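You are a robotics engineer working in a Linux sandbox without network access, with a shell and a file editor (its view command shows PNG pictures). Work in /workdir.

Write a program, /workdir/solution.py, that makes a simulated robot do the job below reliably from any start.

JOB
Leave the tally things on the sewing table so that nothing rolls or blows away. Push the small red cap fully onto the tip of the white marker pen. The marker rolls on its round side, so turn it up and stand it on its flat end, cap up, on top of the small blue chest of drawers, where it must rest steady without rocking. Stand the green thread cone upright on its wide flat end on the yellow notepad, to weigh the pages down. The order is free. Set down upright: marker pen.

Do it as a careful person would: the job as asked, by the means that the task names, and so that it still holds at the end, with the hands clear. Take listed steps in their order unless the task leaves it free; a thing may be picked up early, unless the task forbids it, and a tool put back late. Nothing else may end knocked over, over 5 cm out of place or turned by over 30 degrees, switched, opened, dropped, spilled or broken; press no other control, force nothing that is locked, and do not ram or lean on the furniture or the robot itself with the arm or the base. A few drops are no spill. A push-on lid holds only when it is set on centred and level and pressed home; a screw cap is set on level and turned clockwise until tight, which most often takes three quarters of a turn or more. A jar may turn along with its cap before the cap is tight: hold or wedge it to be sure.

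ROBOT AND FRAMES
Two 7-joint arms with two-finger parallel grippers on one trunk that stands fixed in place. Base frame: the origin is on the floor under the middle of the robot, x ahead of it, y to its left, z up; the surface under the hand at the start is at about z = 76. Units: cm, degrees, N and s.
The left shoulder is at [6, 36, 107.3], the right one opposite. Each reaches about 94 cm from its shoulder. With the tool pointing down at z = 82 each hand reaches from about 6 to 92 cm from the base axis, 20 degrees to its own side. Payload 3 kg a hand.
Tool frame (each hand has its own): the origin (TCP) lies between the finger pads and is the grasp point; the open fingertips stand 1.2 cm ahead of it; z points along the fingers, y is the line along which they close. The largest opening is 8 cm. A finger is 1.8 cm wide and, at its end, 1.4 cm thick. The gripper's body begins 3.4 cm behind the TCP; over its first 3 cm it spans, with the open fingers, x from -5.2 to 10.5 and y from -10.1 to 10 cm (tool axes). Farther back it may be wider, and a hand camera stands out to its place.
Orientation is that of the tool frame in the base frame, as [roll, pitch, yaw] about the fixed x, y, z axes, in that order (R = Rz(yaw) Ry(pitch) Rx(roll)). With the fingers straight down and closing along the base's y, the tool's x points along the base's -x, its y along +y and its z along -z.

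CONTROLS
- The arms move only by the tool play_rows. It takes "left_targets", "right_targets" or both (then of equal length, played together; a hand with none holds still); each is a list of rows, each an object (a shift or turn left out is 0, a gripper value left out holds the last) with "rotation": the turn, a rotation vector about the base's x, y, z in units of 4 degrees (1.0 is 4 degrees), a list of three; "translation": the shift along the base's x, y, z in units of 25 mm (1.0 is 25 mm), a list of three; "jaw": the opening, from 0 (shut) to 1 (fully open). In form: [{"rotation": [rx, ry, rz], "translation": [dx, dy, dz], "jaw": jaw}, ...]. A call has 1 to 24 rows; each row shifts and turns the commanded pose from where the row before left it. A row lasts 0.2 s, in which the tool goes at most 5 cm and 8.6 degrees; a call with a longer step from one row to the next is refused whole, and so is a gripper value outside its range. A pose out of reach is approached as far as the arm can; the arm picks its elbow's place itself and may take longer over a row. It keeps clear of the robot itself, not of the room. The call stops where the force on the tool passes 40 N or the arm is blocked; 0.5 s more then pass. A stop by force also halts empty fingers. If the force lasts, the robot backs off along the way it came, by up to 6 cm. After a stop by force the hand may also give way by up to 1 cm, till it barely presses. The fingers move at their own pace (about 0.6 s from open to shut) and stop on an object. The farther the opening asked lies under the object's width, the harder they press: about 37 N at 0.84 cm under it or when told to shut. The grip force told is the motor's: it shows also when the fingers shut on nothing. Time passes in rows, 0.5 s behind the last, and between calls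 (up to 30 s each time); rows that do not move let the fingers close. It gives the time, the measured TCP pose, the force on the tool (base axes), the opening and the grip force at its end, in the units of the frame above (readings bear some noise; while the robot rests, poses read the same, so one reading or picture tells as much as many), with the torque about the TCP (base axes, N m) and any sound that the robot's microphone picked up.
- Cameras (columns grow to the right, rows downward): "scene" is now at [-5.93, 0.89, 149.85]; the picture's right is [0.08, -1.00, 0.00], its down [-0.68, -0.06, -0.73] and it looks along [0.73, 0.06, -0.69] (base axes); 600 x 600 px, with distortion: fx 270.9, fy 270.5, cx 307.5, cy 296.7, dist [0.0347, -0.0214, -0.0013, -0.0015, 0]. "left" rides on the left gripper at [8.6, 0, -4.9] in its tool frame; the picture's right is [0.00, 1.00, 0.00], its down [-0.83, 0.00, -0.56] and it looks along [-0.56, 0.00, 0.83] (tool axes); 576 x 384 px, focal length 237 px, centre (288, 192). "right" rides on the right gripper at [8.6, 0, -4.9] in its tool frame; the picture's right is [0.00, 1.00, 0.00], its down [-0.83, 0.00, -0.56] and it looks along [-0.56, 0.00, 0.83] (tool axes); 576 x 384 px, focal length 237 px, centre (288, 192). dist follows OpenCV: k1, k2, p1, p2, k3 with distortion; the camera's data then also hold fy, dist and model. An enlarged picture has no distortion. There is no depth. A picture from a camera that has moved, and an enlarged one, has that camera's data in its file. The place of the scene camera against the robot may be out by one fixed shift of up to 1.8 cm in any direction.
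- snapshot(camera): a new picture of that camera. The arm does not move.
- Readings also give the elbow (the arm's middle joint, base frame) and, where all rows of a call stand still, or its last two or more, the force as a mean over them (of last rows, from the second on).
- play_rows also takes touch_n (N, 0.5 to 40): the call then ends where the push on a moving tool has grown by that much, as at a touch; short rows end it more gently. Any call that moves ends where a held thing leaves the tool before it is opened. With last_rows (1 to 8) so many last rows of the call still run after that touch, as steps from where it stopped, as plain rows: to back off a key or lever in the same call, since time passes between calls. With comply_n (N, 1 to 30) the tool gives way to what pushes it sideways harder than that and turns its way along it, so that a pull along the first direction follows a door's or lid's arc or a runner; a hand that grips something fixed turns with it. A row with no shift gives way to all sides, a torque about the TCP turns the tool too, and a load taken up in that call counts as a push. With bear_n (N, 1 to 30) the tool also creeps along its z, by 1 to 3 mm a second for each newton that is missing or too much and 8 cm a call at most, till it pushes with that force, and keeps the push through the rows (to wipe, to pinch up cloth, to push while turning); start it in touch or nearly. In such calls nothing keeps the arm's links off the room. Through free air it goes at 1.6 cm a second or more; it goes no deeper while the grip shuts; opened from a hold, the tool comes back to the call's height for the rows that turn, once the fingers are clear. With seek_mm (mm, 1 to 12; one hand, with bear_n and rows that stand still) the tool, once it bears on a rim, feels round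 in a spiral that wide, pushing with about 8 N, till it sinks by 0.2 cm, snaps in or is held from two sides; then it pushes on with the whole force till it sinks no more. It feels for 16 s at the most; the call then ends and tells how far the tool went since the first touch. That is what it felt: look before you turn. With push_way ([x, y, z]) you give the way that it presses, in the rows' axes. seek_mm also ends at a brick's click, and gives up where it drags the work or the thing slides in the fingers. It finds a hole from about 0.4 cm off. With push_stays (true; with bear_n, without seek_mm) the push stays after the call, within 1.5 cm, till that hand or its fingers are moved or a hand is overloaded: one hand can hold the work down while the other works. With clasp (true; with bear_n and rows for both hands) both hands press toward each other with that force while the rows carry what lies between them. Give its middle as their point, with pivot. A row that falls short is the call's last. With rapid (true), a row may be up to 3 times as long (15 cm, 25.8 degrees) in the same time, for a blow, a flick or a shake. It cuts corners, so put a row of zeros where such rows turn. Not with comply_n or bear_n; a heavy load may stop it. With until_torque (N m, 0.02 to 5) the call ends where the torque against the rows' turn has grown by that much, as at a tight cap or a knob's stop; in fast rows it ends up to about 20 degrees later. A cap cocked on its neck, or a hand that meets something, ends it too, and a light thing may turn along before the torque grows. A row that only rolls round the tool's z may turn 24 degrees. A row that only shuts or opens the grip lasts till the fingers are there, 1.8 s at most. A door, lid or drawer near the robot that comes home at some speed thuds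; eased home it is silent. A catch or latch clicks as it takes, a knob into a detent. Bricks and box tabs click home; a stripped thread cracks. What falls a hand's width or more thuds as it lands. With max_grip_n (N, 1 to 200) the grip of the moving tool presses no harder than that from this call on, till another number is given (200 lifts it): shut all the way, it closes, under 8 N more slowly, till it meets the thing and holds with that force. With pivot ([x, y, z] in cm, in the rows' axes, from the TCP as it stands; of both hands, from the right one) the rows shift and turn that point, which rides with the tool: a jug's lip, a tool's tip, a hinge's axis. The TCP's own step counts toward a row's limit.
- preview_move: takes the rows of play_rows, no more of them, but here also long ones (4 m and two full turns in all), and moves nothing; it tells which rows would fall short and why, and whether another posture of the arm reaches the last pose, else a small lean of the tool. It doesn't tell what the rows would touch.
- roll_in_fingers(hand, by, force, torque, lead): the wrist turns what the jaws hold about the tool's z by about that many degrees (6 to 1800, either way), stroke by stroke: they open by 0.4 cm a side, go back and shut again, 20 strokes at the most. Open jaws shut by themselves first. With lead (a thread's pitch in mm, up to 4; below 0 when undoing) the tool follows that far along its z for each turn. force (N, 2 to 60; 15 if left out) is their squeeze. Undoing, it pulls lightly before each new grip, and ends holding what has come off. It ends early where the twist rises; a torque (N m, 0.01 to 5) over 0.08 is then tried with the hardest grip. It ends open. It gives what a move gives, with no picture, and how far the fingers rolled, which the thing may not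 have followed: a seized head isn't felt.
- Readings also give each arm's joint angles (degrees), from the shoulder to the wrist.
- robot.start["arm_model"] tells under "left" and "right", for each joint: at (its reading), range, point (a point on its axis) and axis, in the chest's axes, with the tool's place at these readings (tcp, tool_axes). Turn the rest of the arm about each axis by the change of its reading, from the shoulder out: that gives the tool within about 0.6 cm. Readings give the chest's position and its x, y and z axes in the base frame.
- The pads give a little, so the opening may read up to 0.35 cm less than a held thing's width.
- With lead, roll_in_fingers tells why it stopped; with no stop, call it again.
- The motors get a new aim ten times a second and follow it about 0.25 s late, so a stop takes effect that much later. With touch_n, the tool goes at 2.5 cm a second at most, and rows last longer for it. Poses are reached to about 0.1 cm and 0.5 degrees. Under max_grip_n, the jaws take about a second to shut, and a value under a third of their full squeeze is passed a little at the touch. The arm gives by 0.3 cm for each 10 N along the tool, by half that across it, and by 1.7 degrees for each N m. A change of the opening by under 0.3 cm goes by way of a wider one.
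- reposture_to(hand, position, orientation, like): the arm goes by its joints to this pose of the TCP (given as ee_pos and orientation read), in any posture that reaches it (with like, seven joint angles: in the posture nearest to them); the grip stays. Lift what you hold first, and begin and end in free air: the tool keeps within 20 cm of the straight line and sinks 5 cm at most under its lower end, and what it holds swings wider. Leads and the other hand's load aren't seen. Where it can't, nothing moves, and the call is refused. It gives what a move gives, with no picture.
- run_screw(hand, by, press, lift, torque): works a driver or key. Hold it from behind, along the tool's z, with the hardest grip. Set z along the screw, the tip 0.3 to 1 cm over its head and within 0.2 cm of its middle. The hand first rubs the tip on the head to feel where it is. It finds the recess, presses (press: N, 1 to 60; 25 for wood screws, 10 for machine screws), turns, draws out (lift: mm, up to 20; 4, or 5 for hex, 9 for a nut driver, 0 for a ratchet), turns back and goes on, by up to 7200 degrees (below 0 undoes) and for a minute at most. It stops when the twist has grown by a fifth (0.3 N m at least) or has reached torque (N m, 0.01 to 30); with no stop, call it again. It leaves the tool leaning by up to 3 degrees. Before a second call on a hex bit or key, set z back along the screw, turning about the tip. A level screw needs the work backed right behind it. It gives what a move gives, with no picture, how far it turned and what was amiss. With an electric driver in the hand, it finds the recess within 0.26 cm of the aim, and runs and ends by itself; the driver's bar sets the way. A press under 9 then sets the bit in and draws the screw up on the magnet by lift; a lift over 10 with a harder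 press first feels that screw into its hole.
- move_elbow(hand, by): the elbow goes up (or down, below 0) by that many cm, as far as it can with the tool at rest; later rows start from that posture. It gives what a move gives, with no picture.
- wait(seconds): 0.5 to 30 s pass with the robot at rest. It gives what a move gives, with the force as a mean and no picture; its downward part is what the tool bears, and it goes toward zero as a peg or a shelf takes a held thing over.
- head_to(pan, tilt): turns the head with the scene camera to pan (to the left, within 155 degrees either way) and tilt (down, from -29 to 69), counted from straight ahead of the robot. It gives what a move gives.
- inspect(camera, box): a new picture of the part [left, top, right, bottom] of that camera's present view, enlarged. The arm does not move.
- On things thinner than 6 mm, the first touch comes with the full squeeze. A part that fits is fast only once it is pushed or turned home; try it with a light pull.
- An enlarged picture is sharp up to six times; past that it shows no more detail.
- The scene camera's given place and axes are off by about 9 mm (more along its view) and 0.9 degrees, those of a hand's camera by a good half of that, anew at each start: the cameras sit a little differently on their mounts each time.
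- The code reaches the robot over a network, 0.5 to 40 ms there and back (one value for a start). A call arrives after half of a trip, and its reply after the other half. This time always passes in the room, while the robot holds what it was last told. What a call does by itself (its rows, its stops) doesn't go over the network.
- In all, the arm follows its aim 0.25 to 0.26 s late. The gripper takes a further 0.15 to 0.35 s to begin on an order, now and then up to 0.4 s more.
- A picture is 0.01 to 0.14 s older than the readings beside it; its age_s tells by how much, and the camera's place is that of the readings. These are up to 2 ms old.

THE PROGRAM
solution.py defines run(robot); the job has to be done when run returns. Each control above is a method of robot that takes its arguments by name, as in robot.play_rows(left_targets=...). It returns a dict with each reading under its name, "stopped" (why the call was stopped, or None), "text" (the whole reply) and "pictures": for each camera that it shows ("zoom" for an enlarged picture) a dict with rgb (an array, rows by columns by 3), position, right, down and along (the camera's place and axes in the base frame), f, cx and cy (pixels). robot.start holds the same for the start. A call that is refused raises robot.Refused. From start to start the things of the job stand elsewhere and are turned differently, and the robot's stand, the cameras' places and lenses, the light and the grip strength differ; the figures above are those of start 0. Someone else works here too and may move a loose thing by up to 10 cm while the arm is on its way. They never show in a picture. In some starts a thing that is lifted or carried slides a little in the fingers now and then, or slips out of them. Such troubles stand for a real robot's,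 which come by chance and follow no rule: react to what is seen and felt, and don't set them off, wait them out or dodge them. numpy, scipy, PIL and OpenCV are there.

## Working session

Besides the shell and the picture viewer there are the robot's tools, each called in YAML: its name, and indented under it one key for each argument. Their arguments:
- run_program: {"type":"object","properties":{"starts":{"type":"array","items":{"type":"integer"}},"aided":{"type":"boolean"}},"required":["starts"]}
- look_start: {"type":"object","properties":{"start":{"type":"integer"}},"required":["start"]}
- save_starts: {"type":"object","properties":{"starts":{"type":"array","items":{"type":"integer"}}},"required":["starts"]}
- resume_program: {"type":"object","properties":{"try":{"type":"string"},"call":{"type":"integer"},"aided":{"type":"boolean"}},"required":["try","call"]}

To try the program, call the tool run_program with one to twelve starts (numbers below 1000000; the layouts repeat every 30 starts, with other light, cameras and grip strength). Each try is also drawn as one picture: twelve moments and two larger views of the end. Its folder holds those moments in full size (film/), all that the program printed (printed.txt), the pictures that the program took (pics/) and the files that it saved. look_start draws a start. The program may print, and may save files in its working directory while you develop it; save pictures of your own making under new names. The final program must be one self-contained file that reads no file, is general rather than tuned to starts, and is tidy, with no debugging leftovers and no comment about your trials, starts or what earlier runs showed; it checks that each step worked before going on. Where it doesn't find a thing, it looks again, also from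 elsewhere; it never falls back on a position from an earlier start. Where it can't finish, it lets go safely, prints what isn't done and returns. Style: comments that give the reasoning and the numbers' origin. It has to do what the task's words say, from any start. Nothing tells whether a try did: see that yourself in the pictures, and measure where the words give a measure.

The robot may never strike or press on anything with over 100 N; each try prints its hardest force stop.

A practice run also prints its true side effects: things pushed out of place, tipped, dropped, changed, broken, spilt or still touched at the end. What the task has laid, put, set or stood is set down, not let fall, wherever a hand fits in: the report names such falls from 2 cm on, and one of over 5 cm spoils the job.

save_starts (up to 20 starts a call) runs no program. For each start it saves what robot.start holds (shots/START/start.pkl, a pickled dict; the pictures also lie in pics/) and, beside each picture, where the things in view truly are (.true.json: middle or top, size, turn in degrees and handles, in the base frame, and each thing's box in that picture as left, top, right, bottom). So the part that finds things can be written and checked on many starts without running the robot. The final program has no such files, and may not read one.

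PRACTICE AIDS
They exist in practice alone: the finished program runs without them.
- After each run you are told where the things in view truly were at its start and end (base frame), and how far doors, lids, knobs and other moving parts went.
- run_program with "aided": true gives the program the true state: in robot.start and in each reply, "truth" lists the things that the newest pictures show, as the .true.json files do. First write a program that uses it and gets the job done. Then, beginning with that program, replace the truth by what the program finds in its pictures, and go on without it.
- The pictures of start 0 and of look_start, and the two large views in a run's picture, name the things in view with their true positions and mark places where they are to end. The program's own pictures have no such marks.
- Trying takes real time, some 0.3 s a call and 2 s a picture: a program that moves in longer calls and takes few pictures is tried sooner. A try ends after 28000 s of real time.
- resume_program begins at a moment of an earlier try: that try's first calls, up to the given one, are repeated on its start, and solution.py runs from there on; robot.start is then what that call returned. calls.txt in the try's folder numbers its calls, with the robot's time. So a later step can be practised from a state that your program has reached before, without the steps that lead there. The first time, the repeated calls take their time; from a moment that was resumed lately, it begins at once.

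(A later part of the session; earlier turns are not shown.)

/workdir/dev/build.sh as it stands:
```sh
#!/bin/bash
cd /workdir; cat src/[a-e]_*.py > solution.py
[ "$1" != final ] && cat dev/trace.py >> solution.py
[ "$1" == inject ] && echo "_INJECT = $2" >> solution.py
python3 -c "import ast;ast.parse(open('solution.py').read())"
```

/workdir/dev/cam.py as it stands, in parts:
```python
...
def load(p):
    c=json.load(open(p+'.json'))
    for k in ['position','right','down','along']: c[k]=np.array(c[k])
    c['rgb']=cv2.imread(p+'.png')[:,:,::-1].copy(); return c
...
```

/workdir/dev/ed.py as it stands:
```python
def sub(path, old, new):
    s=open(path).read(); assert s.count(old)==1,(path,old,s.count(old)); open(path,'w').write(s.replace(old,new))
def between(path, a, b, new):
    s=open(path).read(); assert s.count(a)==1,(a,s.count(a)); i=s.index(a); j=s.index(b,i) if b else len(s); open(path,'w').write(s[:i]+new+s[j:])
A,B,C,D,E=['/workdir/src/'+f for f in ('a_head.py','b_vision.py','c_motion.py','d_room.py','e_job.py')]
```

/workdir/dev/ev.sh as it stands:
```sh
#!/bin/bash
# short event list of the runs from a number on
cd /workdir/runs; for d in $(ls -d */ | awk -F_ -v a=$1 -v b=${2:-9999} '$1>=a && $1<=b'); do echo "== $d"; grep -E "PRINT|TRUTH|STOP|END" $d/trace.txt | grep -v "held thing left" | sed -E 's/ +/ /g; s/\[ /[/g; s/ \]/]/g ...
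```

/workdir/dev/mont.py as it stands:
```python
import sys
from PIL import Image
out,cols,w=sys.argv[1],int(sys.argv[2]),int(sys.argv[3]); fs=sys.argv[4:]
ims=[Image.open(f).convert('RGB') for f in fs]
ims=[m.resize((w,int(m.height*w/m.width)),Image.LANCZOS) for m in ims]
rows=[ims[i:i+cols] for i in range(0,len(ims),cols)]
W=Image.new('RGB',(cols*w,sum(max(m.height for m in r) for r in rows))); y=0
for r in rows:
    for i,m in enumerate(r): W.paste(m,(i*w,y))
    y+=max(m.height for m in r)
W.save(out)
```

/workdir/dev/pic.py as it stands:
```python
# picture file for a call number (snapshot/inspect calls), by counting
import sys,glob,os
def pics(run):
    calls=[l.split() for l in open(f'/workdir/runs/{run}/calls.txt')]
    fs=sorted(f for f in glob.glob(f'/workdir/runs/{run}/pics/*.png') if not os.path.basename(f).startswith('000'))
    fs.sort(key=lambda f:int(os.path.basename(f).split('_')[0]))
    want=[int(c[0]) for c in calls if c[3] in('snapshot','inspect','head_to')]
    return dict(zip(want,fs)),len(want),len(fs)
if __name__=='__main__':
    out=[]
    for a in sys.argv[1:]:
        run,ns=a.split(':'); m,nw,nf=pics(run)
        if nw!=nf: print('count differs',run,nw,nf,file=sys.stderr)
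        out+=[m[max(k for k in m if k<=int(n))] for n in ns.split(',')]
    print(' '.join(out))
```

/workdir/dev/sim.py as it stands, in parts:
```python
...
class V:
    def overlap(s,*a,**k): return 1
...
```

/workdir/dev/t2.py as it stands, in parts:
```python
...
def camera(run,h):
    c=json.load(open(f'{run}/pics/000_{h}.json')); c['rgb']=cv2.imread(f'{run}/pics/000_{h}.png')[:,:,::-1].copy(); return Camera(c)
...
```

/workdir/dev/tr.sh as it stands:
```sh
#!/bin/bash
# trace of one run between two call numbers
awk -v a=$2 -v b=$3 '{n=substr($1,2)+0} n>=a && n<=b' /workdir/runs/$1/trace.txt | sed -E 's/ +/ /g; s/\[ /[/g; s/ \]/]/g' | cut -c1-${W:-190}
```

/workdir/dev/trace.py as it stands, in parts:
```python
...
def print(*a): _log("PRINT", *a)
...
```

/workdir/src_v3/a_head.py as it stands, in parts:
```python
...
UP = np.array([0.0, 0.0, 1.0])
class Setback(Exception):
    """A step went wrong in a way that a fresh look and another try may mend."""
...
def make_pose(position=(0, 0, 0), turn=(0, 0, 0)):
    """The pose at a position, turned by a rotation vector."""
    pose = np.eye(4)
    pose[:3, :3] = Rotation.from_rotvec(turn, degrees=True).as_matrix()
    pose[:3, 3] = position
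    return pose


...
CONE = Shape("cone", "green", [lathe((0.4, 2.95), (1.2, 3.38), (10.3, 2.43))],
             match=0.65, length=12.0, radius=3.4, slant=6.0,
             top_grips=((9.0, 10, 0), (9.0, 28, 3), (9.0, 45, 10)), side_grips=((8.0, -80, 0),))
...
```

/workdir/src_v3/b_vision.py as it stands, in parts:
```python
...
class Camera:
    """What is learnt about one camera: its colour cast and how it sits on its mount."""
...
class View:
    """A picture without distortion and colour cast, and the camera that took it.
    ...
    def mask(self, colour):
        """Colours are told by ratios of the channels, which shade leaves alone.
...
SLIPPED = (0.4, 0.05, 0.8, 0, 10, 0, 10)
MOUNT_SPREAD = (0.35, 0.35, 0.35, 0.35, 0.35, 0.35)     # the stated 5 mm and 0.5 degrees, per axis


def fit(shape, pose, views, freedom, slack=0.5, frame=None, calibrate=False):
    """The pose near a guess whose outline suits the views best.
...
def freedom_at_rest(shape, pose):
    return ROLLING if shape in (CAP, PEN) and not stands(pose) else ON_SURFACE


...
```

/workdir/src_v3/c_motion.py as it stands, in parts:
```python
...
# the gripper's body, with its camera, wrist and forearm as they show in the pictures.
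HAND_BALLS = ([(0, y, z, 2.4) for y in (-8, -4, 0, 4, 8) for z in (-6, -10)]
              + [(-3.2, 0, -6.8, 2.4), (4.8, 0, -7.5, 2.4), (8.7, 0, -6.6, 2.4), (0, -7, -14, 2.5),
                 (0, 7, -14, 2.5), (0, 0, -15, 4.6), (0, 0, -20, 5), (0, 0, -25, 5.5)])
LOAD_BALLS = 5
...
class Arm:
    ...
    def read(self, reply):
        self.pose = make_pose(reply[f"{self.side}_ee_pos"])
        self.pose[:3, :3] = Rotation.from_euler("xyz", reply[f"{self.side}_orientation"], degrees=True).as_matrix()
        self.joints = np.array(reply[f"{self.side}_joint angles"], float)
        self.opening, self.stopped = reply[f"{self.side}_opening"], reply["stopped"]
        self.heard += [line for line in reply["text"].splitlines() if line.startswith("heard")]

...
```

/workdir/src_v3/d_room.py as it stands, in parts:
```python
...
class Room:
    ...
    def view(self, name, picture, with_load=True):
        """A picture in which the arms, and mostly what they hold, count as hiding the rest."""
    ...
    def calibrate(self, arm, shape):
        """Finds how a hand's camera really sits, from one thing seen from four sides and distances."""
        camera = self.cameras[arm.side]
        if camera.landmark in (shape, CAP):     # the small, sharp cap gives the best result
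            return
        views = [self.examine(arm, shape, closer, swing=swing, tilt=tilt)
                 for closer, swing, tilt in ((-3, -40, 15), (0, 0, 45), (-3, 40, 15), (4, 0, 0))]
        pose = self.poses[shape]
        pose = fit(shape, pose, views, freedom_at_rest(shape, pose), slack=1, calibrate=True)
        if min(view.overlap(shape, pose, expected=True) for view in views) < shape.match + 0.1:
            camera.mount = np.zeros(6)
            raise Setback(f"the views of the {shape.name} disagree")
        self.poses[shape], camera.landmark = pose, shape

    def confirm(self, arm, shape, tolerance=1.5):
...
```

```bash
cd /workdir && python3 - <<'E'
import sys; sys.path.insert(0,'dev')
from pic import pics
m,nw,nf=pics('040_start425')
calls=[l.split() for l in open('runs/040_start425/calls.txt')]
print(' '.join(f"{c[0]}:{c[1]}:{c[3][:4]}" for c in calls if 92<int(c[0])<135))
E
ls runs/040_start425 runs/040_start425/film; grep -h "carry stop\|met something" runs/03[4-9]*/trace.txt | grep -c "carry stop"; grep -H "carry stop" runs/03[4-9]*/trace.txt | grep -vE "\[[0-9.]+ +-[0-9.]+ " | cut -c6-150
```

```text
93:102.6:play 94:102.6:snap 95:102.7:insp 96:103.5:play 97:103.5:snap 98:103.6:insp 99:106.7:play 100:108.6:play 101:112.2:play 102:113.4:play 103:113.4:snap 104:113.5:insp 105:115.9:insp 106:116.4:insp 107:118.8:play 108:118.8:snap 109:118.8:insp 110:121.2:insp 111:121.6:insp 112:127.5:play 113:129.0:play 114:131.9:play 115:131.9:snap 116:131.9:insp 117:134.5:insp 118:135.0:insp 119:144.7:play 120:150.2:play 121:151.1:play 122:151.1:snap 123:151.2:snap 124:151.3:insp 125:152.8:play 126:152.8:snap 127:152.9:insp 128:154.5:play 129:156.3:play 130:157.6:play 131:159.9:play 132:160.0:snap 133:160.0:insp 134:161.0:play
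runs/040_start425:
calls.txt
film
film.png
pics
printed.txt
solution.py

runs/040_start425/film:
00_0s.png
01_21s.png
02_34s.png
03_52s.png
04_79s.png
05_98s.png
06_112s.png
07_135s.png
08_161s.png
09_189s.png
10_212s.png
11_247s.png
14
034_start327/trace.txt:[46 52s] PRINT carry stop 2.5 True [ 66.68 -15.83  88.34] goal [ 80.25 -21.35  88.63] F [-1.3 -0.5  1.5] [ 26.  28.  -9. 1
035_start5/trace.txt:[42 46s] PRINT carry stop 2.5 True [ 69.1  -27.55  88.52] goal [ 69.79 -27.87  88.39] F [-1.6  0.6  2.9] [ 34.  29. -28. 113
036_start5/trace.txt:[547 676s] PRINT carry stop 2.5 True [70.6  26.01 82.41] goal [69.36 15.72 97.  ] F [-0.1 -0.8 -0.9] [ -1.  36.   9. 109.   
037_start38/trace.txt:[43 53s] PRINT carry stop 2.5 True [ 78.   -20.95  89.23] goal [ 78.78 -20.88  89.16] F [0.2 0.  0.3] [ 20.  42. -12.  87. 
038_start331/trace.txt:[100 125s] PRINT carry stop 2.5 True [78.01 13.13 96.07] goal [77.95 13.13 95.39] F [0.5 0.5 0.6] [ 12.  33.   3. 103. 138
038_start334/trace.txt:[45 52s] PRINT carry stop 2.5 True [ 59.86 -19.27  88.38] goal [ 75.67 -30.1   88.83] F [-1.2  1.6  0.3] [ 47.  19. -28. 1
038_start336/trace.txt:[45 46s] PRINT carry stop 2.5 True [ 67.97 -32.91  88.33] goal [ 87.14 -30.39  88.91] F [0.5 0.3 0.2] [ 31.  27. -28. 119.
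038_start336/trace.txt:[70 70s] PRINT carry stop 2.5 True [ 67.29 -32.62  86.54] goal [ 67.29 -32.64  88.03] F [-0.3 -0.9 -1.9] [ 31.  28. -27. 1
039_start344/trace.txt:[48 54s] PRINT carry stop 2.5 True [60.5  25.87 88.34] goal [68.19 34.53 89.49] F [-0.6  0.8  0. ] [-100.  -40.  113.  129
039_start347/trace.txt:[43 43s] PRINT carry stop 2.5 True [ 70.57 -32.24  87.49] goal [ 70.42 -32.19  88.12] F [ 0.9  0.  -0.3] [  2.  27.   0. 1
039_start349/trace.txt:[96 114s] PRINT carry stop 2.5 True [62.15 24.15 83.49] goal [63.23 18.34 94.36] F [-0.6 -0.7 -0.8] [ 40.  27. -26. 128.  
039_start350/trace.txt:[59 71s] PRINT carry stop 2.5 True [ 83.99 -21.73  88.68] goal [ 91.   -22.44  88.71] F [-0.6  0.   0.4] [ 15.  46.  -5.  
039_start350/trace.txt:[85 99s] PRINT carry stop 2.5 True [ 90.28 -22.25  88.7 ] goal [ 90.91 -22.33  88.66] F [0.3 0.8 0.2] [  4.  58.   7.  68.
039_start351/trace.txt:[41 51s] PRINT carry stop 2.5 True [ 78.73 -26.82  88.96] goal [ 80.69 -25.95  88.93] F [ 0.5 -0.6 -0.8] [ 18.  41. -14.  
```

```bash
cd /workdir && python3 dev/mont.py /tmp/m.png 3 520 $(python3 dev/pic.py 040_start425:103,108,115,105,111,118); for f in $(python3 dev/pic.py 040_start425:103,108,115); do cat ${f%.png}.json | cut -c1-170; echo; done
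```

```text
{"position": [51.91, 25.15, 78.9], "right": [-0.0667, 0.9978, 0.0002], "down": [0.5555, 0.0369, 0.8307], "along": [0.8288, 0.0554, -0.5567], "f": 236.8, "cx": 288.0, "cy"

{"position": [51.87, 25.15, 81.97], "right": [-0.066, 0.9978, 0.0001], "down": [0.5554, 0.0367, 0.8308], "along": [0.829, 0.0547, -0.5566], "f": 236.8, "cx": 288.0, "cy":

{"position": [52.53, 29.08, 86.87], "right": [0.3368, 0.9412, -0.0272], "down": [0.5659, -0.1792, 0.8048], "along": [0.7525, -0.2865, -0.593], "f": 236.8, "cx": 288.0, "c
```

View /tmp/m.png

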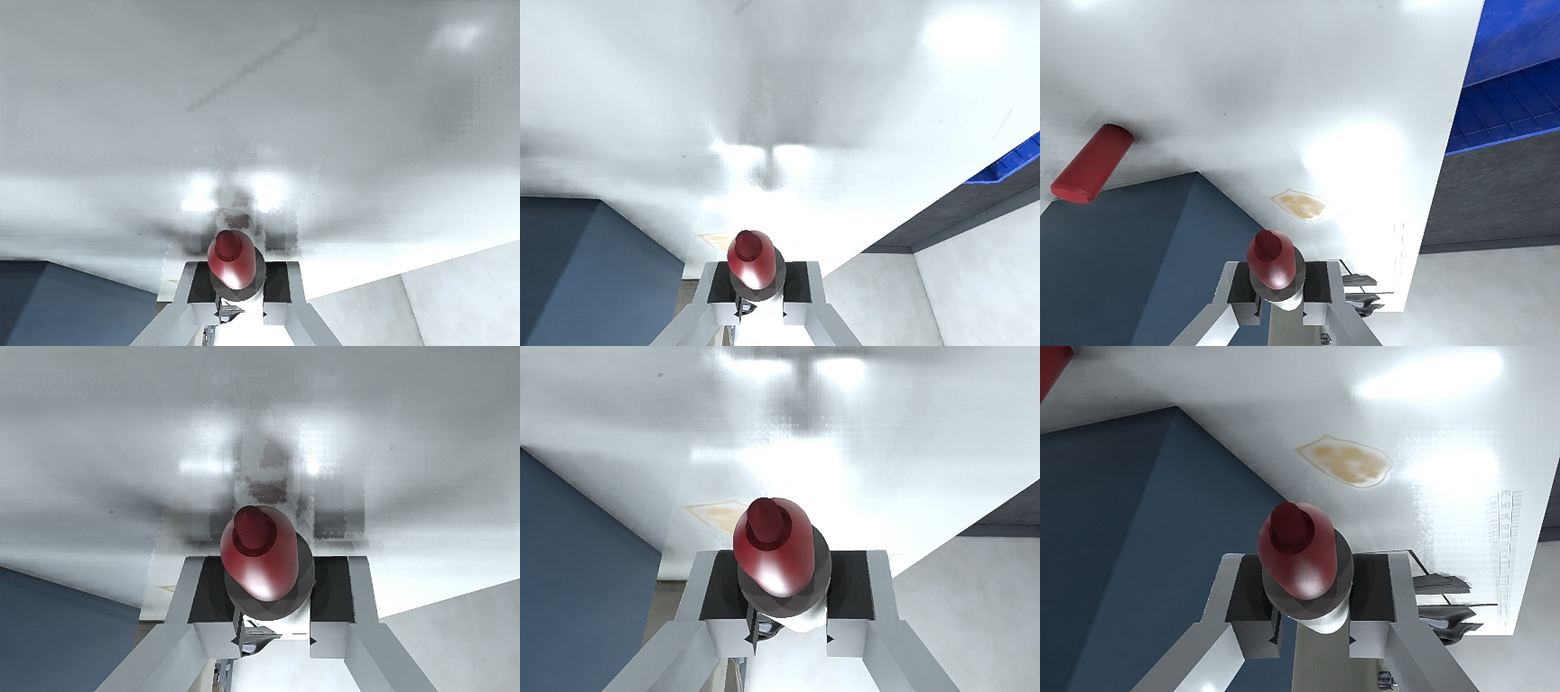

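```bash
cd /workdir && python3 - <<'E'
exec(open('dev/ed.py').read())
sub(C,'''HAND_BALLS = ([(0, y, z, 2.4) for y in (-8, -4, 0, 4, 8) for z in (-6, -10)]
''','''HAND_BALLS = ([(0, y, z, 2.4) for y in (-8, -4, 0, 4, 8) for z in (-6, -10)]
              + [(x, y, -4.5, 1.1) for x in (-1, 1) for y in (-9.2, 9.2)]       # the palm's corners
''')
sub(B,'''MOUNT_SPREAD = (0.35, 0.35, 0.35, 0.35, 0.35, 0.35)     # the stated 5 mm and 0.5 degrees, per axis
''','''MOUNT_SPREAD = (0.35, 0.35, 0.6, 0.35, 0.35, 0.35)      # the stated 5 mm, more along the view, and 0.5 degrees
''')
sub(D,'''        pose = self.poses[shape]
        pose = fit(shape, pose, views, freedom_at_rest(shape, pose), slack=1, calibrate=True)
        if min(view.overlap(shape, pose, expected=True) for view in views) < shape.match + 0.1:
            camera.mount = np.zeros(6)
            raise Setback(f"the views of the {shape.name} disagree")
        self.poses[shape], camera.landmark = pose, shape
''','''        guess, old_mount = self.poses[shape], camera.mount

        def joint_fit(spin):
            pose = fit(shape, guess @ make_pose(turn=spin * UP), views, freedom_at_rest(shape, guess),
                       slack=1, calibrate=True)
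            agreement = min(view.overlap(shape, pose, expected=True) for view in views)
            mount, camera.mount = camera.mount, old_mount
            return agreement, pose, mount

        # With the mount unknown, the cap's clip may have been fitted to any of its sides.
        spins = (0,) if shape is CONE else range(0, 360, 90)
        agreement, pose, mount = max(map(joint_fit, spins), key=lambda result: result[0])
        if agreement < shape.match + 0.1:
            raise Setback(f"the views of the {shape.name} disagree")
        self.poses[shape], camera.mount, camera.landmark = pose, mount, shape
''')
E
dev/build.sh; sed -n 1,200p dev/sim.py | head -70; nproc
```

```text
"""Kinematic harness: no pictures, perception = truth."""
import sys,json,pickle,time,os
exec(''.join(open(f'src/{f}').read() for f in sorted(os.listdir('src')) if f.endswith('.py')))
np.set_printoptions(precision=1,suppress=True,linewidth=200)
def truth(s):
    th={}
    for c in ['scene','left','right']:
        for t in json.load(open(f'shots/{s}/pics/000_{c}.true.json'))['things']: th[t['name']]=t
    return th
def true_poses(n):
    th=truth(n); P={}
    for sh,nm in {CHEST:'small parts chest',PAD:'tally pad',CONE:'green thread cone',CAP:'marker cap'}.items():
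        t=th[nm]; P[sh]=make_pose((*t['centre'][:2],76),(t['yaw']+90*(sh is CAP))*UP)
    t=th['marker pen']; P[MARKER]=lying(MARKER,t['centre'],t['yaw']+90)
    return P
def lying(sh,c,h,floor=76):
    p=sh.resting(floor,h,True); return shifted(p,(np.array([c[0],c[1],0])-apply(p,sh.length/2*UP))*(1,1,0))
class Rob:
    class Refused(Exception): pass
    def __init__(s,n): s.start=pickle.load(open(f'shots/{n}/start.pkl','rb'))
    def wait(s,**k): pass
    def head_to(s,**k): pass
class V:
    def overlap(s,*a,**k): return 1
    def share_seen(s,*a): return 1
S={'log':[],'carry':{}, 'room':None}
def slide(s,goal,pace,touch_n=None):
    sh,tu=(d[0] for d in differences(s.pose[None],goal[None])); n=int(max(np.linalg.norm(sh)/(0.2 if pace<0.4 else 1.5),np.linalg.norm(tu)/0.06))+1; st=s.pose
    s.stopped=None
    for k in range(1,n+1):
        aim=st.copy(); aim[:3,3]+=sh*k/n; aim[:3,:3]=Rotation.from_rotvec(tu*k/n).as_matrix()@st[:3,:3]
        j,ok=s.solve(s.joints[None],aim[None],3); s.joints=j[0]; s.pose=s.links(j)[0,7]
        if s.load:
            p=s.pose@s.grip; m=apply(p,s.load.length/2*UP); S['carry'].setdefault(s.load.name,[]).append(apply(np.linalg.inv(S['room'].table),m))
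            fl=S['room'].floor_under(s.load,p) or 0
            if touch_n==2 and m[2]-(s.load.length/2 if stands(p) else s.load.radius*.8)<fl: s.stopped='touch'; return True
    return False
Arm.slide=slide
def set_opening(s,o):
    s.opening=o if o or not S['target'] else (5.1 if S['target'] is CONE else 1.8)
Arm.set_opening=set_opening
Arm.play=lambda s,*a,**k:set_opening(s,0)
Room.snapshot=lambda s,*a:V()
def sight(s,shape,*a):
    s.drawer_sides=(0,)
    if shape in S['P']: s.poses[shape]=S['P'].pop(shape)
    return V() if shape in s.poses else None
Room.sight=sight
Room.measure_load=Room.measure_lean=lambda s,*a:None
def calibrate(s,arm,shape):
    if s.cameras[arm.side].landmark is None:
        for closer,swing,tilt in ((-3,-40,15),(0,0,45),(-3,40,15),(4,0,0)): s.examine(arm,shape,closer,swing=swing,tilt=tilt)
    s.cameras[arm.side].landmark=shape
Room.calibrate=calibrate
_take=Job.take
def take(s,shape,*a):
    S['target']=shape; _take(s,shape,*a); S['log'].append(f"{shape.name[:4]}@{180-angle_between(s.arm.grip[:3,2],UP):.0f}")
Job.take=take
_nudge=Job.nudge
def nudge(s,shape):
    fe=Arm.feel; st=[]
    def feel(a,goal,pace,force): st.append(goal[:3,3]); return fe(a,goal,pace,force)
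    Arm.feel=feel; S['target']=None
    try: _nudge(s,shape)
    finally: Arm.feel=fe
    d=st[1]-st[0]; d-=unit(d); s.room.poses[shape]=shifted(s.room.poses[shape],d); S['log'].append(f'nudge{np.linalg.norm(d):.0f}')
Job.nudge=nudge
def hook(s,*a):
    s.arm.slide(righted(s.arm.pose@s.arm.grip,apply(s.room.poses[MARKER],BARREL_TOP*UP))@np.linalg.inv(s.arm.grip),1); return True
Job.hook_cap=hook; Job.press_cap=lambda s:True
2
```

```bash
cd /workdir && (OMP_NUM_THREADS=1 timeout 560 python3 dev/sim.py $(seq 0 14) > /tmp/s1.txt 2>&1 & OMP_NUM_THREADS=1 timeout 560 python3 dev/sim.py $(seq 15 29) > /tmp/s2.txt 2>&1; wait); cat /tmp/s1.txt /tmp/s2.txt | sed -E "s/cone len.*mark len/mark len/; s/'//g" | cut -c1-125
```

```text
0 [True, True] [cone@10, mark@78, cap@20] mark len 47 top 26 edge 7 | cap len 44 top 31 edge 7 12s
1 [True, True] [cone@10, mark@78, cap@20] mark len 40 top 21 edge 9 | cap len 43 top 31 edge 6 10s
2 [True, True] [cone@28, mark@78, cap@20] mark len 38 top 21 edge 9 | cap len 43 top 31 edge 6 11s
3 [True, True] [cone@10, mark@78, cap@20] mark len 37 top 21 edge 9 | cap len 44 top 31 edge 7 11s
4 [True, True] [cone@10, mark@78, cap@20] mark len 38 top 22 edge 9 | cap len 46 top 31 edge 6 11s
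5 [True, True] [cone@10, mark@88, cap@32] mark len 35 top 22 edge 9 | cap len 38 top 30 edge 7 13s
6 [True, True] [cone@10, mark@78, cap@20] mark len 40 top 22 edge 9 | cap len 42 top 31 edge 6 13s
7 [True, True] [cone@10, mark@78, cap@20] mark len 36 top 21 edge 9 | cap len 46 top 31 edge 6 13s
8 [True, True] [cone@10, mark@78, cap@20] mark len 38 top 21 edge 9 | cap len 42 top 31 edge 6 10s
9 [True, True] [cone@10, mark@78, cap@20] mark len 39 top 21 edge 9 | cap len 43 top 31 edge 6 12s
10 [True, True] [cone@28, mark@78, cap@20] mark len 42 top 22 edge 9 | cap len 42 top 31 edge 6 13s
11 [True, True] [cone@10, mark@78, cap@20] mark len 41 top 25 edge 9 | cap len 40 top 31 edge 7 13s
12 [True, True] [cone@10, mark@78, cap@20] mark len 37 top 21 edge 10 | cap len 46 top 31 edge 8 13s
13 [True, True] [cone@10, mark@78, cap@20] mark len 40 top 21 edge 9 | cap len 41 top 31 edge 6 16s
14 [True, True] [cone@10, mark@88, cap@32] mark len 36 top 21 edge 9 | cap len 38 top 30 edge 6 15s
15 [True, True] [cone@10, mark@78, cap@20] mark len 36 top 22 edge 10 | cap len 42 top 31 edge 6 11s
16 [True, True] [cone@10, mark@78, cap@20] mark len 36 top 22 edge 9 | cap len 46 top 31 edge 6 10s
17 [True, True] [cone@28, mark@78, cap@20] mark len 37 top 21 edge 9 | cap len 43 top 31 edge 7 11s
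18 [True, True] [cone@10, mark@78, cap@20] mark len 36 top 22 edge 9 | cap len 44 top 31 edge 6 13s
19 [True, True] [cone@10, mark@78, cap@20] mark len 39 top 21 edge 10 | cap len 38 top 31 edge 7 13s
20 [True, True] [cone@28, mark@78, cap@20] mark len 39 top 21 edge 9 | cap len 44 top 31 edge 6 11s
21 [True, True] [cone@10, mark@78, cap@20] mark len 39 top 22 edge 9 | cap len 42 top 31 edge 7 11s
22 [True, True] [cone@45, mark@78, cap@20] mark len 36 top 21 edge 8 | cap len 40 top 31 edge 6 13s
23 [True, True] [cone@10, mark@78, cap@20] mark len 39 top 21 edge 9 | cap len 41 top 31 edge 6 11s
24 [True, True] [cone@10, mark@78, cap@20] mark len 37 top 21 edge 9 | cap len 44 top 31 edge 6 14s
25 [True, True] [cone@10, mark@78, cap@20] mark len 36 top 22 edge 9 | cap len 44 top 31 edge 6 13s
26 [True, True] [cone@10, mark@78, cap@20] mark len 39 top 21 edge 10 | cap len 43 top 31 edge 7 10s
27 [True, True] [cone@10, mark@78, cap@20] mark len 36 top 21 edge 10 | cap len 43 top 31 edge 7 12s
28 [True, True] [cone@10, mark@78, cap@20] mark len 40 top 21 edge 9 | cap len 42 top 31 edge 6 16s
29 [True, True] [cone@10, mark@78, cap@20] mark len 37 top 21 edge 10 | cap len 44 top 31 edge 7 12s
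```

run_program:
  starts: [359,425,349,455,469,472]
  aided: false

```text
start 359: the program ran to its end; ended at 226 s after 163 calls; force stops 0; side effects: none; picture: runs/041_start359/film.png
truly, at the start (base frame, cm): marker pen middle [61.9, 25.9, 76.9], turned 124.0 degrees; small parts chest middle [80.5, 18.0, 82.1], turned -85.0 degrees; green thread cone middle [57.0, -36.2, 82.0], turned 29.0 degrees; tally pad middle [89.4, -31.9, 76.4], turned -6.0 degrees; red thread cone middle [73.5, -9.0, 89.0], turned 180.0 degrees; marker cap middle [58.0, 14.8, 78.3], turned 180.0 degrees; handwheel middle [88.3, 14.5, 96.2], turned to 0.0 degrees (shut 0.0, open 360.0); upper parts drawer middle [80.6, 17.2, 83.7], slid to 0.0 (shut 0.0, open 11.0); bobbin winder latch middle [93.3, 11.9, 102.0], turned to -35.0 degrees (shut -35.0, open 10.0); lower parts drawer middle [80.6, 17.2, 77.9], slid to 0.0 (shut 0.0, open 11.0); stitch length dial middle [96.5, 20.6, 92.8], turned to -15.0 degrees (shut -105.0, open 105.0)
truly, at the end (base frame, cm): marker pen middle [79.4, 18.7, 94.3], turned -89.0 degrees; small parts chest middle [80.5, 18.0, 82.1], turned -85.0 degrees; green thread cone middle [89.8, -33.0, 82.8], turned 34.0 degrees; tally pad middle [89.4, -31.9, 76.4], turned -6.0 degrees
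truly, parts that move: handwheel turns from 0 (shut) to 360 (open) degrees: 0 at the start, 0 to 0 on the way, 0 at the end; upper parts drawer slides from 0 (shut) to 110 (open) mm: 0 at the start, 0 to 0 on the way, 0 at the end; bobbin winder latch turns from -35 (shut) to 10 (open) degrees: -35 at the start, -35 to -35 on the way, -35 at the end; lower parts drawer slides from 0 (shut) to 110 (open) mm: 0 at the start, 0 to 0 on the way, 0 at the end; stitch length dial turns from -105 (shut) to 105 (open) degrees: -15 at the start, -15 to -15 on the way, -15 at the end; reverse lever turns from 0 (shut) to 25 (open) degrees: -0 at the start, -0 to -0 on the way, -0 at the end; speed dial turns from -90 (shut) to 90 (open) degrees: 0 at the start, 0 to 0 on the way, 0 at the end; bobbin winder spindle turns from 0 (shut) to 360 (open) degrees: 0 at the start, 0 to 0 on the way, 0 at the end

start 425: the program ran to its end; ended at 223 s after 171 calls; force stops 0; side effects: none; picture: runs/041_start425/film.png
truly, at the start (base frame, cm): marker pen middle [61.9, 25.9, 76.9], turned 124.0 degrees; small parts chest middle [70.5, 8.1, 82.1], turned -1.0 degrees; green thread cone middle [60.0, -22.6, 82.0], turned -90.0 degrees; tally pad middle [85.7, -32.7, 76.4], turned 71.0 degrees; red thread cone middle [73.5, -9.0, 89.0], turned 180.0 degrees; marker cap middle [58.0, 14.8, 78.3], turned 180.0 degrees; handwheel middle [88.3, 14.5, 96.2], turned to 0.0 degrees (shut 0.0, open 360.0); bobbin winder latch middle [93.3, 11.9, 102.0], turned to -35.0 degrees (shut -35.0, open 10.0)
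truly, at the end (base frame, cm): marker pen middle [68.8, 10.9, 94.3], turned -119.0 degrees; small parts chest middle [70.5, 8.1, 82.1], turned -1.0 degrees; green thread cone middle [87.2, -32.9, 82.8], turned -86.0 degrees; tally pad middle [85.7, -32.7, 76.4], turned 71.0 degrees
truly, parts that move: handwheel turns from 0 (shut) to 360 (open) degrees: 0 at the start, 0 to 0 on the way, 0 at the end; bobbin winder latch turns from -35 (shut) to 10 (open) degrees: -35 at the start, -35 to -35 on the way, -35 at the end; lower parts drawer slides from 0 (shut) to 110 (open) mm: 0 at the start, 0 to 0 on the way, 0 at the end; upper parts drawer slides from 0 (shut) to 110 (open) mm: 0 at the start, 0 to 0 on the way, 0 at the end; stitch length dial turns from -105 (shut) to 105 (open) degrees: -15 at the start, -15 to -15 on the way, -15 at the end; reverse lever turns from 0 (shut) to 25 (open) degrees: -0 at the start, -0 to -0 on the way, -0 at the end; speed dial turns from -90 (shut) to 90 (open) degrees: 0 at the start, 0 to 0 on the way, 0 at the end; bobbin winder spindle turns from 0 (shut) to 360 (open) degrees: 0 at the start, 0 to 0 on the way, 0 at the end

start 349: the program ran to its end; ended at 273 s after 205 calls; force stops 0; side effects: none; picture: runs/041_start349/film.png
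truly, at the start (base frame, cm): marker pen middle [61.9, 25.9, 76.9], turned 124.0 degrees; small parts chest middle [71.9, 7.6, 82.1], turned -106.0 degrees; green thread cone middle [56.6, -20.9, 82.0], turned -180.0 degrees; tally pad middle [78.5, -31.8, 76.4], turned -160.0 degrees; red thread cone middle [73.5, -9.0, 89.0], turned 180.0 degrees; marker cap middle [58.0, 14.8, 78.3], turned 180.0 degrees; upper parts drawer middle [71.7, 6.9, 83.7], slid to 0.0 (shut 0.0, open 11.0); handwheel middle [88.3, 14.5, 96.2], turned to 0.0 degrees (shut 0.0, open 360.0); lower parts drawer middle [71.7, 6.9, 77.9], slid to 0.0 (shut 0.0, open 11.0); bobbin winder latch middle [93.3, 11.9, 102.0], turned to -35.0 degrees (shut -35.0, open 10.0); stitch length dial middle [96.5, 20.6, 92.8], turned to -15.0 degrees (shut -105.0, open 105.0)
truly, at the end (base frame, cm): marker pen middle [71.0, 8.7, 94.3], turned 138.0 degrees; small parts chest middle [71.9, 7.6, 82.1], turned -106.0 degrees; green thread cone middle [78.4, -30.6, 82.8], turned -142.0 degrees; tally pad middle [78.5, -31.8, 76.4], turned -160.0 degrees
truly, parts that move: upper parts drawer slides from 0 (shut) to 110 (open) mm: 0 at the start, 0 to 0 on the way, 0 at the end; handwheel turns from 0 (shut) to 360 (open) degrees: 0 at the start, 0 to 0 on the way, 0 at the end; lower parts drawer slides from 0 (shut) to 110 (open) mm: 0 at the start, 0 to 0 on the way, 0 at the end; bobbin winder latch turns from -35 (shut) to 10 (open) degrees: -35 at the start, -35 to -35 on the way, -35 at the end; stitch length dial turns from -105 (shut) to 105 (open) degrees: -15 at the start, -15 to -15 on the way, -15 at the end; reverse lever turns from 0 (shut) to 25 (open) degrees: -0 at the start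, -0 to -0 on the way, -0 at the end; needle lamp switch turns from -40 (shut) to 40 (open) degrees: -40 at the start, -40 to -40 on the way, -40 at the end; bobbin winder spindle turns from 0 (shut) to 360 (open) degrees: 0 at the start, 0 to 0 on the way, 0 at the end

start 455: the program ran to its end; ended at 220 s after 170 calls; force stops 0; side effects: none; picture: runs/041_start455/film.png
truly, at the start (base frame, cm): marker pen middle [61.9, 25.9, 76.9], turned 124.0 degrees; small parts chest middle [70.5, 8.1, 82.1], turned -1.0 degrees; green thread cone middle [60.0, -22.6, 82.0], turned -90.0 degrees; tally pad middle [85.7, -32.7, 76.4], turned 71.0 degrees; marker cap middle [58.0, 14.8, 78.3], turned 180.0 degrees; red thread cone middle [73.5, -9.0, 89.0], turned 180.0 degrees; handwheel middle [88.3, 14.5, 96.2], turned to 0.0 degrees (shut 0.0, open 360.0); bobbin winder latch middle [93.3, 11.9, 102.0], turned to -35.0 degrees (shut -35.0, open 10.0); stitch length dial middle [96.5, 20.6, 92.8], turned to -15.0 degrees (shut -105.0, open 105.0); reverse lever middle [96.3, 21.0, 86.8], turned to -0.0 degrees (shut 0.0, open 25.0)
truly, at the end (base frame, cm): marker pen middle [70.4, 8.0, 94.3], turned -127.0 degrees; small parts chest middle [70.5, 8.1, 82.1], turned -1.0 degrees; green thread cone middle [86.8, -33.2, 82.8], turned -107.0 degrees; tally pad middle [85.7, -32.7, 76.4], turned 71.0 degrees
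truly, parts that move: handwheel turns from 0 (shut) to 360 (open) degrees: 0 at the start, 0 to 0 on the way, 0 at the end; bobbin winder latch turns from -35 (shut) to 10 (open) degrees: -35 at the start, -35 to -35 on the way, -35 at the end; stitch length dial turns from -105 (shut) to 105 (open) degrees: -15 at the start, -15 to -15 on the way, -15 at the end; reverse lever turns from 0 (shut) to 25 (open) degrees: -0 at the start, -0 to -0 on the way, -0 at the end; upper parts drawer slides from 0 (shut) to 110 (open) mm: 0 at the start, 0 to 0 on the way, 0 at the end; speed dial turns from -90 (shut) to 90 (open) degrees: 0 at the start, 0 to 0 on the way, 0 at the end; bobbin winder spindle turns from 0 (shut) to 360 (open) degrees: 0 at the start, 0 to 0 on the way, 0 at the end; needle lamp switch turns from -40 (shut) to 40 (open) degrees: -40 at the start, -40 to -40 on the way, -40 at the end

start 469: the program ran to its end; ended at 228 s after 180 calls; force stops 0; side effects: none; picture: runs/041_start469/film.png
truly, at the start (base frame, cm): marker pen middle [61.9, 25.9, 76.9], turned 124.0 degrees; small parts chest middle [71.9, 7.6, 82.1], turned -106.0 degrees; green thread cone middle [56.6, -20.9, 82.0], turned -180.0 degrees; tally pad middle [78.5, -31.8, 76.4], turned -160.0 degrees; upper parts drawer middle [71.7, 6.9, 83.7], slid to 0.0 (shut 0.0, open 11.0); marker cap middle [58.0, 14.8, 78.3], turned 180.0 degrees; handwheel middle [88.3, 14.5, 96.2], turned to 0.0 degrees (shut 0.0, open 360.0); lower parts drawer middle [71.7, 6.9, 77.9], slid to 0.0 (shut 0.0, open 11.0); bobbin winder latch middle [93.3, 11.9, 102.0], turned to -35.0 degrees (shut -35.0, open 10.0); red thread cone middle [73.5, -9.0, 89.0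], turned 180.0 degrees; stitch length dial middle [96.5, 20.6, 92.8], turned to -15.0 degrees (shut -105.0, open 105.0); reverse lever middle [96.3, 21.0, 86.8], turned to -0.0 degrees (shut 0.0, open 25.0)
truly, at the end (base frame, cm): marker pen middle [71.9, 7.6, 94.3], turned -117.0 degrees; small parts chest middle [71.9, 7.6, 82.1], turned -106.0 degrees; green thread cone middle [78.8, -30.5, 82.8], turned 146.0 degrees; tally pad middle [78.5, -31.8, 76.4], turned -160.0 degrees
truly, parts that move: upper parts drawer slides from 0 (shut) to 110 (open) mm: 0 at the start, 0 to 0 on the way, 0 at the end; handwheel turns from 0 (shut) to 360 (open) degrees: 0 at the start, 0 to 0 on the way, 0 at the end; lower parts drawer slides from 0 (shut) to 110 (open) mm: 0 at the start, 0 to 0 on the way, 0 at the end; bobbin winder latch turns from -35 (shut) to 10 (open) degrees: -35 at the start, -35 to -35 on the way, -35 at the end; stitch length dial turns from -105 (shut) to 105 (open) degrees: -15 at the start, -15 to -15 on the way, -15 at the end; reverse lever turns from 0 (shut) to 25 (open) degrees: -0 at the start, -0 to -0 on the way, -0 at the end; bobbin winder spindle turns from 0 (shut) to 360 (open) degrees: 0 at the start, 0 to 0 on the way, 0 at the end; speed dial turns from -90 (shut) to 90 (open) degrees: 0 at the start, 0 to 0 on the way, 0 at the end

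start 472: the program ran to its end; ended at 245 s after 188 calls; force stops 0; side effects: none; picture: runs/041_start472/film.png
truly, at the start (base frame, cm): marker pen middle [61.9, 30.9, 76.9], turned 124.0 degrees; small parts chest middle [71.1, 12.9, 82.1], turned 165.0 degrees; green thread cone middle [57.4, -26.6, 82.0], turned 175.0 degrees; tally pad middle [96.3, -30.5, 76.4], turned 89.0 degrees; upper parts drawer middle [70.4, 13.1, 83.7], slid to 0.0 (shut 0.0, open 11.0); marker cap middle [58.0, 19.8, 78.3], turned 180.0 degrees; red thread cone middle [73.5, -4.0, 89.0], turned 180.0 degrees; lower parts drawer middle [70.4, 13.1, 77.9], slid to 0.0 (shut 0.0, open 11.0); handwheel middle [88.3, 19.5, 96.2], turned to 0.0 degrees (shut 0.0, open 360.0); stitch length dial middle [96.5, 25.6, 92.8], turned to -15.0 degrees (shut -105.0, open 105.0); reverse lever middle [96.3, 26.0, 86.8], turned to -0.0 degrees (shut 0.0, open 25.0)
truly, at the end (base frame, cm): marker pen middle [70.0, 14.6, 94.3], turned -136.0 degrees; small parts chest middle [71.1, 12.9, 82.1], turned 165.0 degrees; green thread cone middle [93.7, -30.4, 82.8], turned 168.0 degrees; tally pad middle [96.3, -30.5, 76.4], turned 89.0 degrees
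truly, parts that move: upper parts drawer slides from 0 (shut) to 110 (open) mm: 0 at the start, 0 to 0 on the way, 0 at the end; lower parts drawer slides from 0 (shut) to 110 (open) mm: 0 at the start, 0 to 0 on the way, 0 at the end; handwheel turns from 0 (shut) to 360 (open) degrees: 0 at the start, 0 to 0 on the way, 0 at the end; stitch length dial turns from -105 (shut) to 105 (open) degrees: -15 at the start, -15 to -15 on the way, -15 at the end; reverse lever turns from 0 (shut) to 25 (open) degrees: -0 at the start, -0 to -0 on the way, -0 at the end; bobbin winder latch turns from -35 (shut) to 10 (open) degrees: -35 at the start, -35 to -35 on the way, -35 at the end; bobbin winder spindle turns from 0 (shut) to 360 (open) degrees: 0 at the start, 0 to 0 on the way, 0 at the end; speed dial turns from -90 (shut) to 90 (open) degrees: 0 at the start, 0 to 0 on the way, 0 at the end
```

```bash
cd /workdir && W=130 dev/ev.sh 41 | grep -vE "take (cone|marker|cap) (left|right) grip (10|28|78|88|20) |END real|lean "; grep -h mount runs/041_start359/trace.txt | sort -u -k4 | head -3
```

```text
== 041_start349/
[110 138s] ! the marker does not stand on the chest
[188 250s] hook True [0.33, -0.02, -0.06, -0.18, -0.36, -0.61]
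[205 273s] Done.
== 041_start359/
[146 201s] hook True [0.42, -0.01, -0.12, -0.21, -0.42, -0.64]
[163 226s] Done.
== 041_start425/
[154 199s] hook True [0.33, -0.02, -0.11, -0.21, -0.43, -0.64]
[171 223s] Done.
== 041_start455/
[153 197s] hook True [0.26, -0, -0.15, -0.18, -0.41, -0.79]
[170 220s] Done.
== 041_start469/
[26 23s] ! the views of the cone disagree
[163 202s] hook True [0.3, 0.05, -0.03, -0.14, -0.26, -0.54]
[180 228s] Done.
== 041_start472/
[24 25s] ! the views of the cone disagree
[58 61s] carry stop 2.5 True [65.23 -31.62 88.31] goal [70.25 -29. 88.28] F [0. 0.4 -2.3] [128. -33. -132. 133. -29. 2. -22.]
[58 61s] ! the right arm met something on its way
[171 220s] hook True [0.44, -0.04, -0.1, -0.26, -0.42, -0.59]
[188 245s] Done.
[20 22s] mount [ 0.19  0.31 -0.33  0.06  0.24 -0.32]
[68 80s] mount [-0.39 -0.17 -1.58 -0.55 -0.23  0.02]
```

```bash
cd /workdir && dev/tr.sh 041_start349 73 146 | grep -v "go right\|sight chest" | cut -c1-150
```

```text
[73 78s] sight cap left [58.05 15.65 76.] z[0. 0. 1.] h-107 iou 0.87 seen 0.98 
[73 78s] mount [-0.62 0.22 1.33 -0.67 0.08 0.2]
[74 85s] go left [59.52 12.8 109.08] z[0.24 -0.1 -0.97] h157 [52. -2. -28. 122. -1. 44. 1.] 2.4s
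[77 88s] go left [54.12 24.54 88.44] z[0.25 -0.06 -0.97] h167 [46. 8. -30. 148. 18. 10. -14.] 1.1s
[79 88s] sight marker left [66.87 29.24 76.9] z[-0.82 -0.57 0.] h-145 iou 0.92 seen 0.99 
[81 94s] go left [60.04 25.35 85.1] z[0.21 0.01 -0.98] h-175 [45. 22. -30. 134. 24. 16. 0.] 1.0s
[83 94s] sight marker left [66.87 29.2 76.9] z[-0.82 -0.57 0.] h-145 iou 0.95 seen 1.00 
[86 95s] sight marker left [66.85 29.22 76.9] z[-0.82 -0.57 0.] h-145 iou 0.95 seen 1.00 
[87 98s] feel 4.0 False [61.51 25.69 78.89] goal [61.51 25.67 78.72] F [0.1 0.3 0.2] [36. 32. -20. 129. 30. 11. -5.]
[88 100s] feel 4.0 False [61.75 25.67 77.52] goal [61.76 25.69 77.55] F [-1.1 0.5 0.9] [33. 34. -17. 128. 32. 9. -7.]
[90 104s] PRINT take marker left grip 78 open 1.67 N 21.5
[91 104s] load marker [-5.95 -0.2 1.94] z[0.98 0. -0.21] h16 tilt 90.1 open 1.67 iou 0.97 
[93 106s] load marker [-5.96 -0.2 1.9] z[0.98 0. -0.21] h16 tilt 90.3 open 1.67 iou 0.96 
[96 124s] go left [71.9 8.09 97.61] z[0.31 -0.93 -0.21] h-73 [23. 31. -13. 106. 108. 65. 44.] 12.7s
[99 124s] load marker [-5.54 -0.15 1.18] z[0.99 0. -0.14] h24 tilt 4.0 open 1.67 iou 0.82 
[102 128s] load marker [-5.78 -0.18 0.13] z[1. 0. -0.02] h79 tilt 7.2 open 1.67 iou 0.83 
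[104 135s] feel 2.0 True [71.82 7.39 94.42] goal [71.82 7.4 92.93] F [-0.1 0.5 0.3] [20. 38. -11. 105. 118. 77. 36.]
[110 138s] sight marker left [72.58 4.87 89.1] z[-0.3 0.95 0.] h108 iou 0.98 seen 0.67 
[110 138s] PRINT Trying again: the marker does not stand on the chest
[111 143s] feel 8.0 False [69.31 14.96 99.38] goal [69.41 14.99 99.43] F [0.1 0. 0.5] [15. 28. -13. 115. 111. 81. 38.]
[113 145s] mount [-0.62 0.22 1.33 -0.67 0.08 0.2]
[114 150s] go left [60.48 12.45 109.19] z[0.24 -0.1 -0.97] h157 [42. -0. -19. 120. -0. 45. 0.] 1.8s
[117 151s] go left [66.62 15.93 100.47] z[0.25 -0.08 -0.97] h162 [37. 14. -20. 117. 8. 36. -6.] 0.7s
[119 151s] sight marker left [72.62 4.89 89.1] z[-0.32 0.95 0.] h108 iou 0.97 seen 1.00 
[121 156s] go left [70.06 12.23 97.56] z[0.07 -0.2 -0.98] h108 [26. 26. -8. 100. 18. 49. -64.] 1.5s
[123 156s] sight marker left [72.55 4.94 89.1] z[-0.31 0.95 0.] h108 iou 0.98 seen 1.00 
[126 157s] sight marker left [72.5 4.97 89.1] z[-0.31 0.95 0.] h108 iou 0.98 seen 0.99 
[127 160s] feel 4.0 False [70.41 11.19 90.83] goal [70.5 11.1 90.92] F [-0.1 0. 0.3] [25. 32. -7. 100. 19. 42. -65.]
[128 162s] feel 4.0 False [70.71 10.8 89.71] goal [70.57 10.86 89.75] F [-0.2 -0.3 0.1] [27. 34. -8. 99. 21. 42. -66.]
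[130 166s] PRINT take marker left grip 78 open 1.66 N 21.2
[131 166s] load marker [-5.76 -0.04 1.98] z[0.98 0. -0.21] h3 tilt 90.0 open 1.66 iou 0.97 
[133 168s] load marker [-5.8 -0.05 1.94] z[0.98 0. -0.21] h2 tilt 90.3 open 1.66 iou 0.96 
[135 179s] go left [70.38 8.58 97.41] z[0.98 0.01 -0.2] h0 [84. 48. -64. 109. -138. 20. 9.] 8.9s
[137 179s] load marker [-5.64 0.03 1.98] z[0.98 0. -0.2] h4 tilt 0.2 open 1.65 iou 0.96 
[139 180s] load marker [-5.68 -0.02 1.93] z[0.98 0. -0.19] h2 tilt 0.6 open 1.65 iou 0.95 
[141 184s] feel 2.0 True [70.24 8.61 94.33] goal [70.19 8.58 93.] F [0. 0.4 0.1] [83. 51. -62. 109. -138. 23. 11.]
[145 187s] sight marker left [71.33 8.62 88.2] z[0. 0. 1.] h-3 iou 0.95 seen 1.00 
[146 188s] mount [-0.62 0.22 1.33 -0.67 0.08 0.2]
```

```bash
cd /workdir && cat > /tmp/ld.py <<'E'
import sys,json,cv2,numpy as np
sys.path.insert(0,'/workdir/dev')
from pic import pics
src=''.join(open(f'/workdir/src/{n}.py').read() for n in ('a_head','b_vision','c_motion'))
exec(src)
np.set_printoptions(precision=2,suppress=True,linewidth=200)
run='041_start349'
m=pics(run)[0]
def pic(f):
    j=json.load(open(f[:-4]+'.json')); j['rgb']=cv2.imread(f)[...,::-1].copy(); return j
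cam=Camera(pic(f'/workdir/runs/{run}/pics/000_left.png')); cam.mount=np.array([-0.62,0.22,1.33,-0.67,0.08,0.2])
print(cam.gain,[(k,v.split('/')[-1]) for k,v in m.items() if 90<k<104])
out=[]
for c in (93,97,100):
    p=pic(m[c]); v=View(p,cam); im=p['rgb'].copy()
    cs,_=cv2.findContours(v.mask('red'),cv2.RETR_LIST,cv2.CHAIN_APPROX_NONE); cv2.drawContours(im,cs,-1,(0,255,0),1)
    out.append(im)
cv2.imwrite('/tmp/m.png',np.hstack(out)[...,::-1])
E
python3 /tmp/ld.py
```

```text
[0.99 0.98 1.02] [(91, '106_left.png'), (93, '108_left.png'), (97, '114_left.png'), (98, '115_left.png'), (99, '116_zoom.png'), (101, '119_left.png'), (102, '120_zoom.png')]Traceback (most recent call last):
  File "/tmp/ld.py", line 15, in <module>
    p=pic(m[c]); v=View(p,cam); im=p['rgb'].copy()
          ~^^^
KeyError: 100
```

View /tmp/m.png

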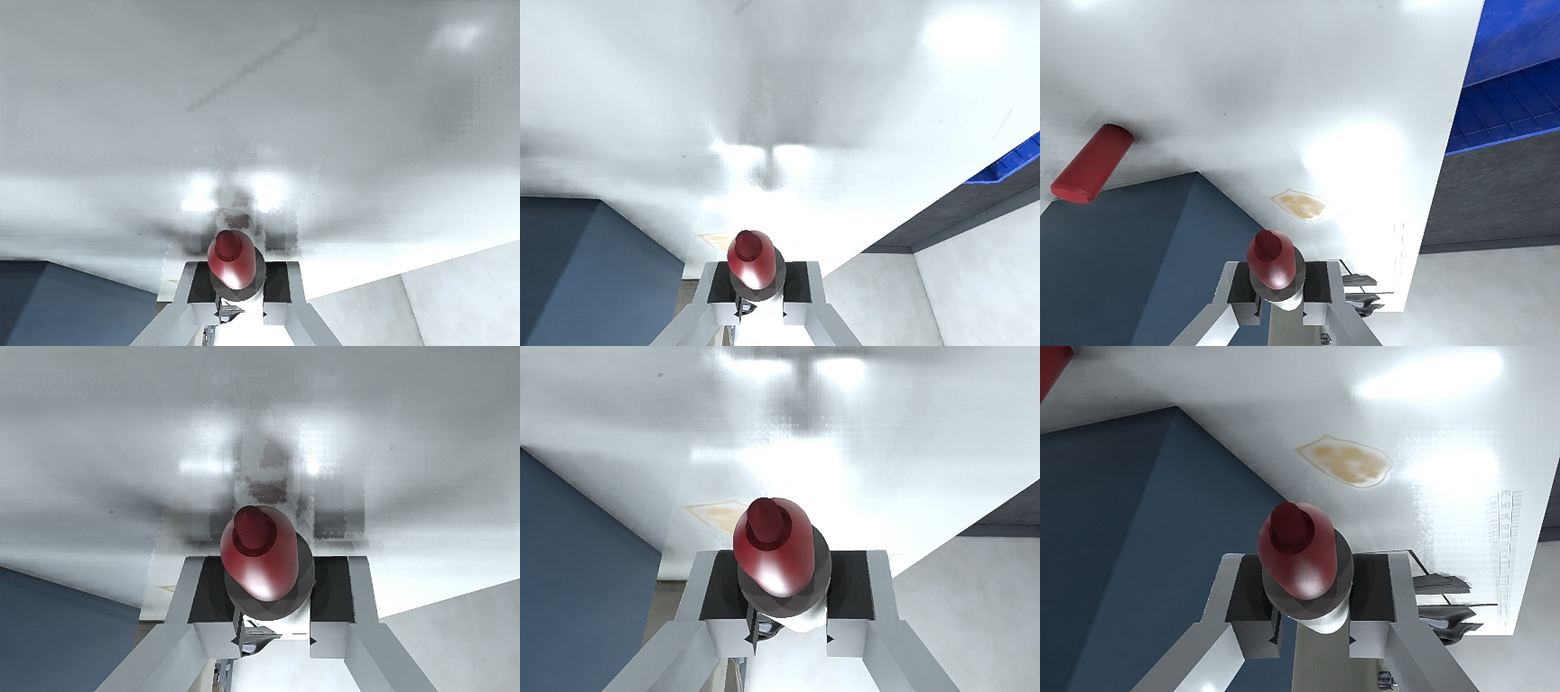

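```bash
cd /workdir && sed -i 's/for c in (93,97,100)/for c in (93,98,102)/' /tmp/ld.py && python3 /tmp/ld.py >/dev/null && python3 -c "
import cv2; im=cv2.imread('/tmp/m.png'); cv2.imwrite('/tmp/m2.png',cv2.resize(im,None,fx=0.8,fy=0.8,interpolation=cv2.INTER_AREA))"
```

```text
(no output)
```

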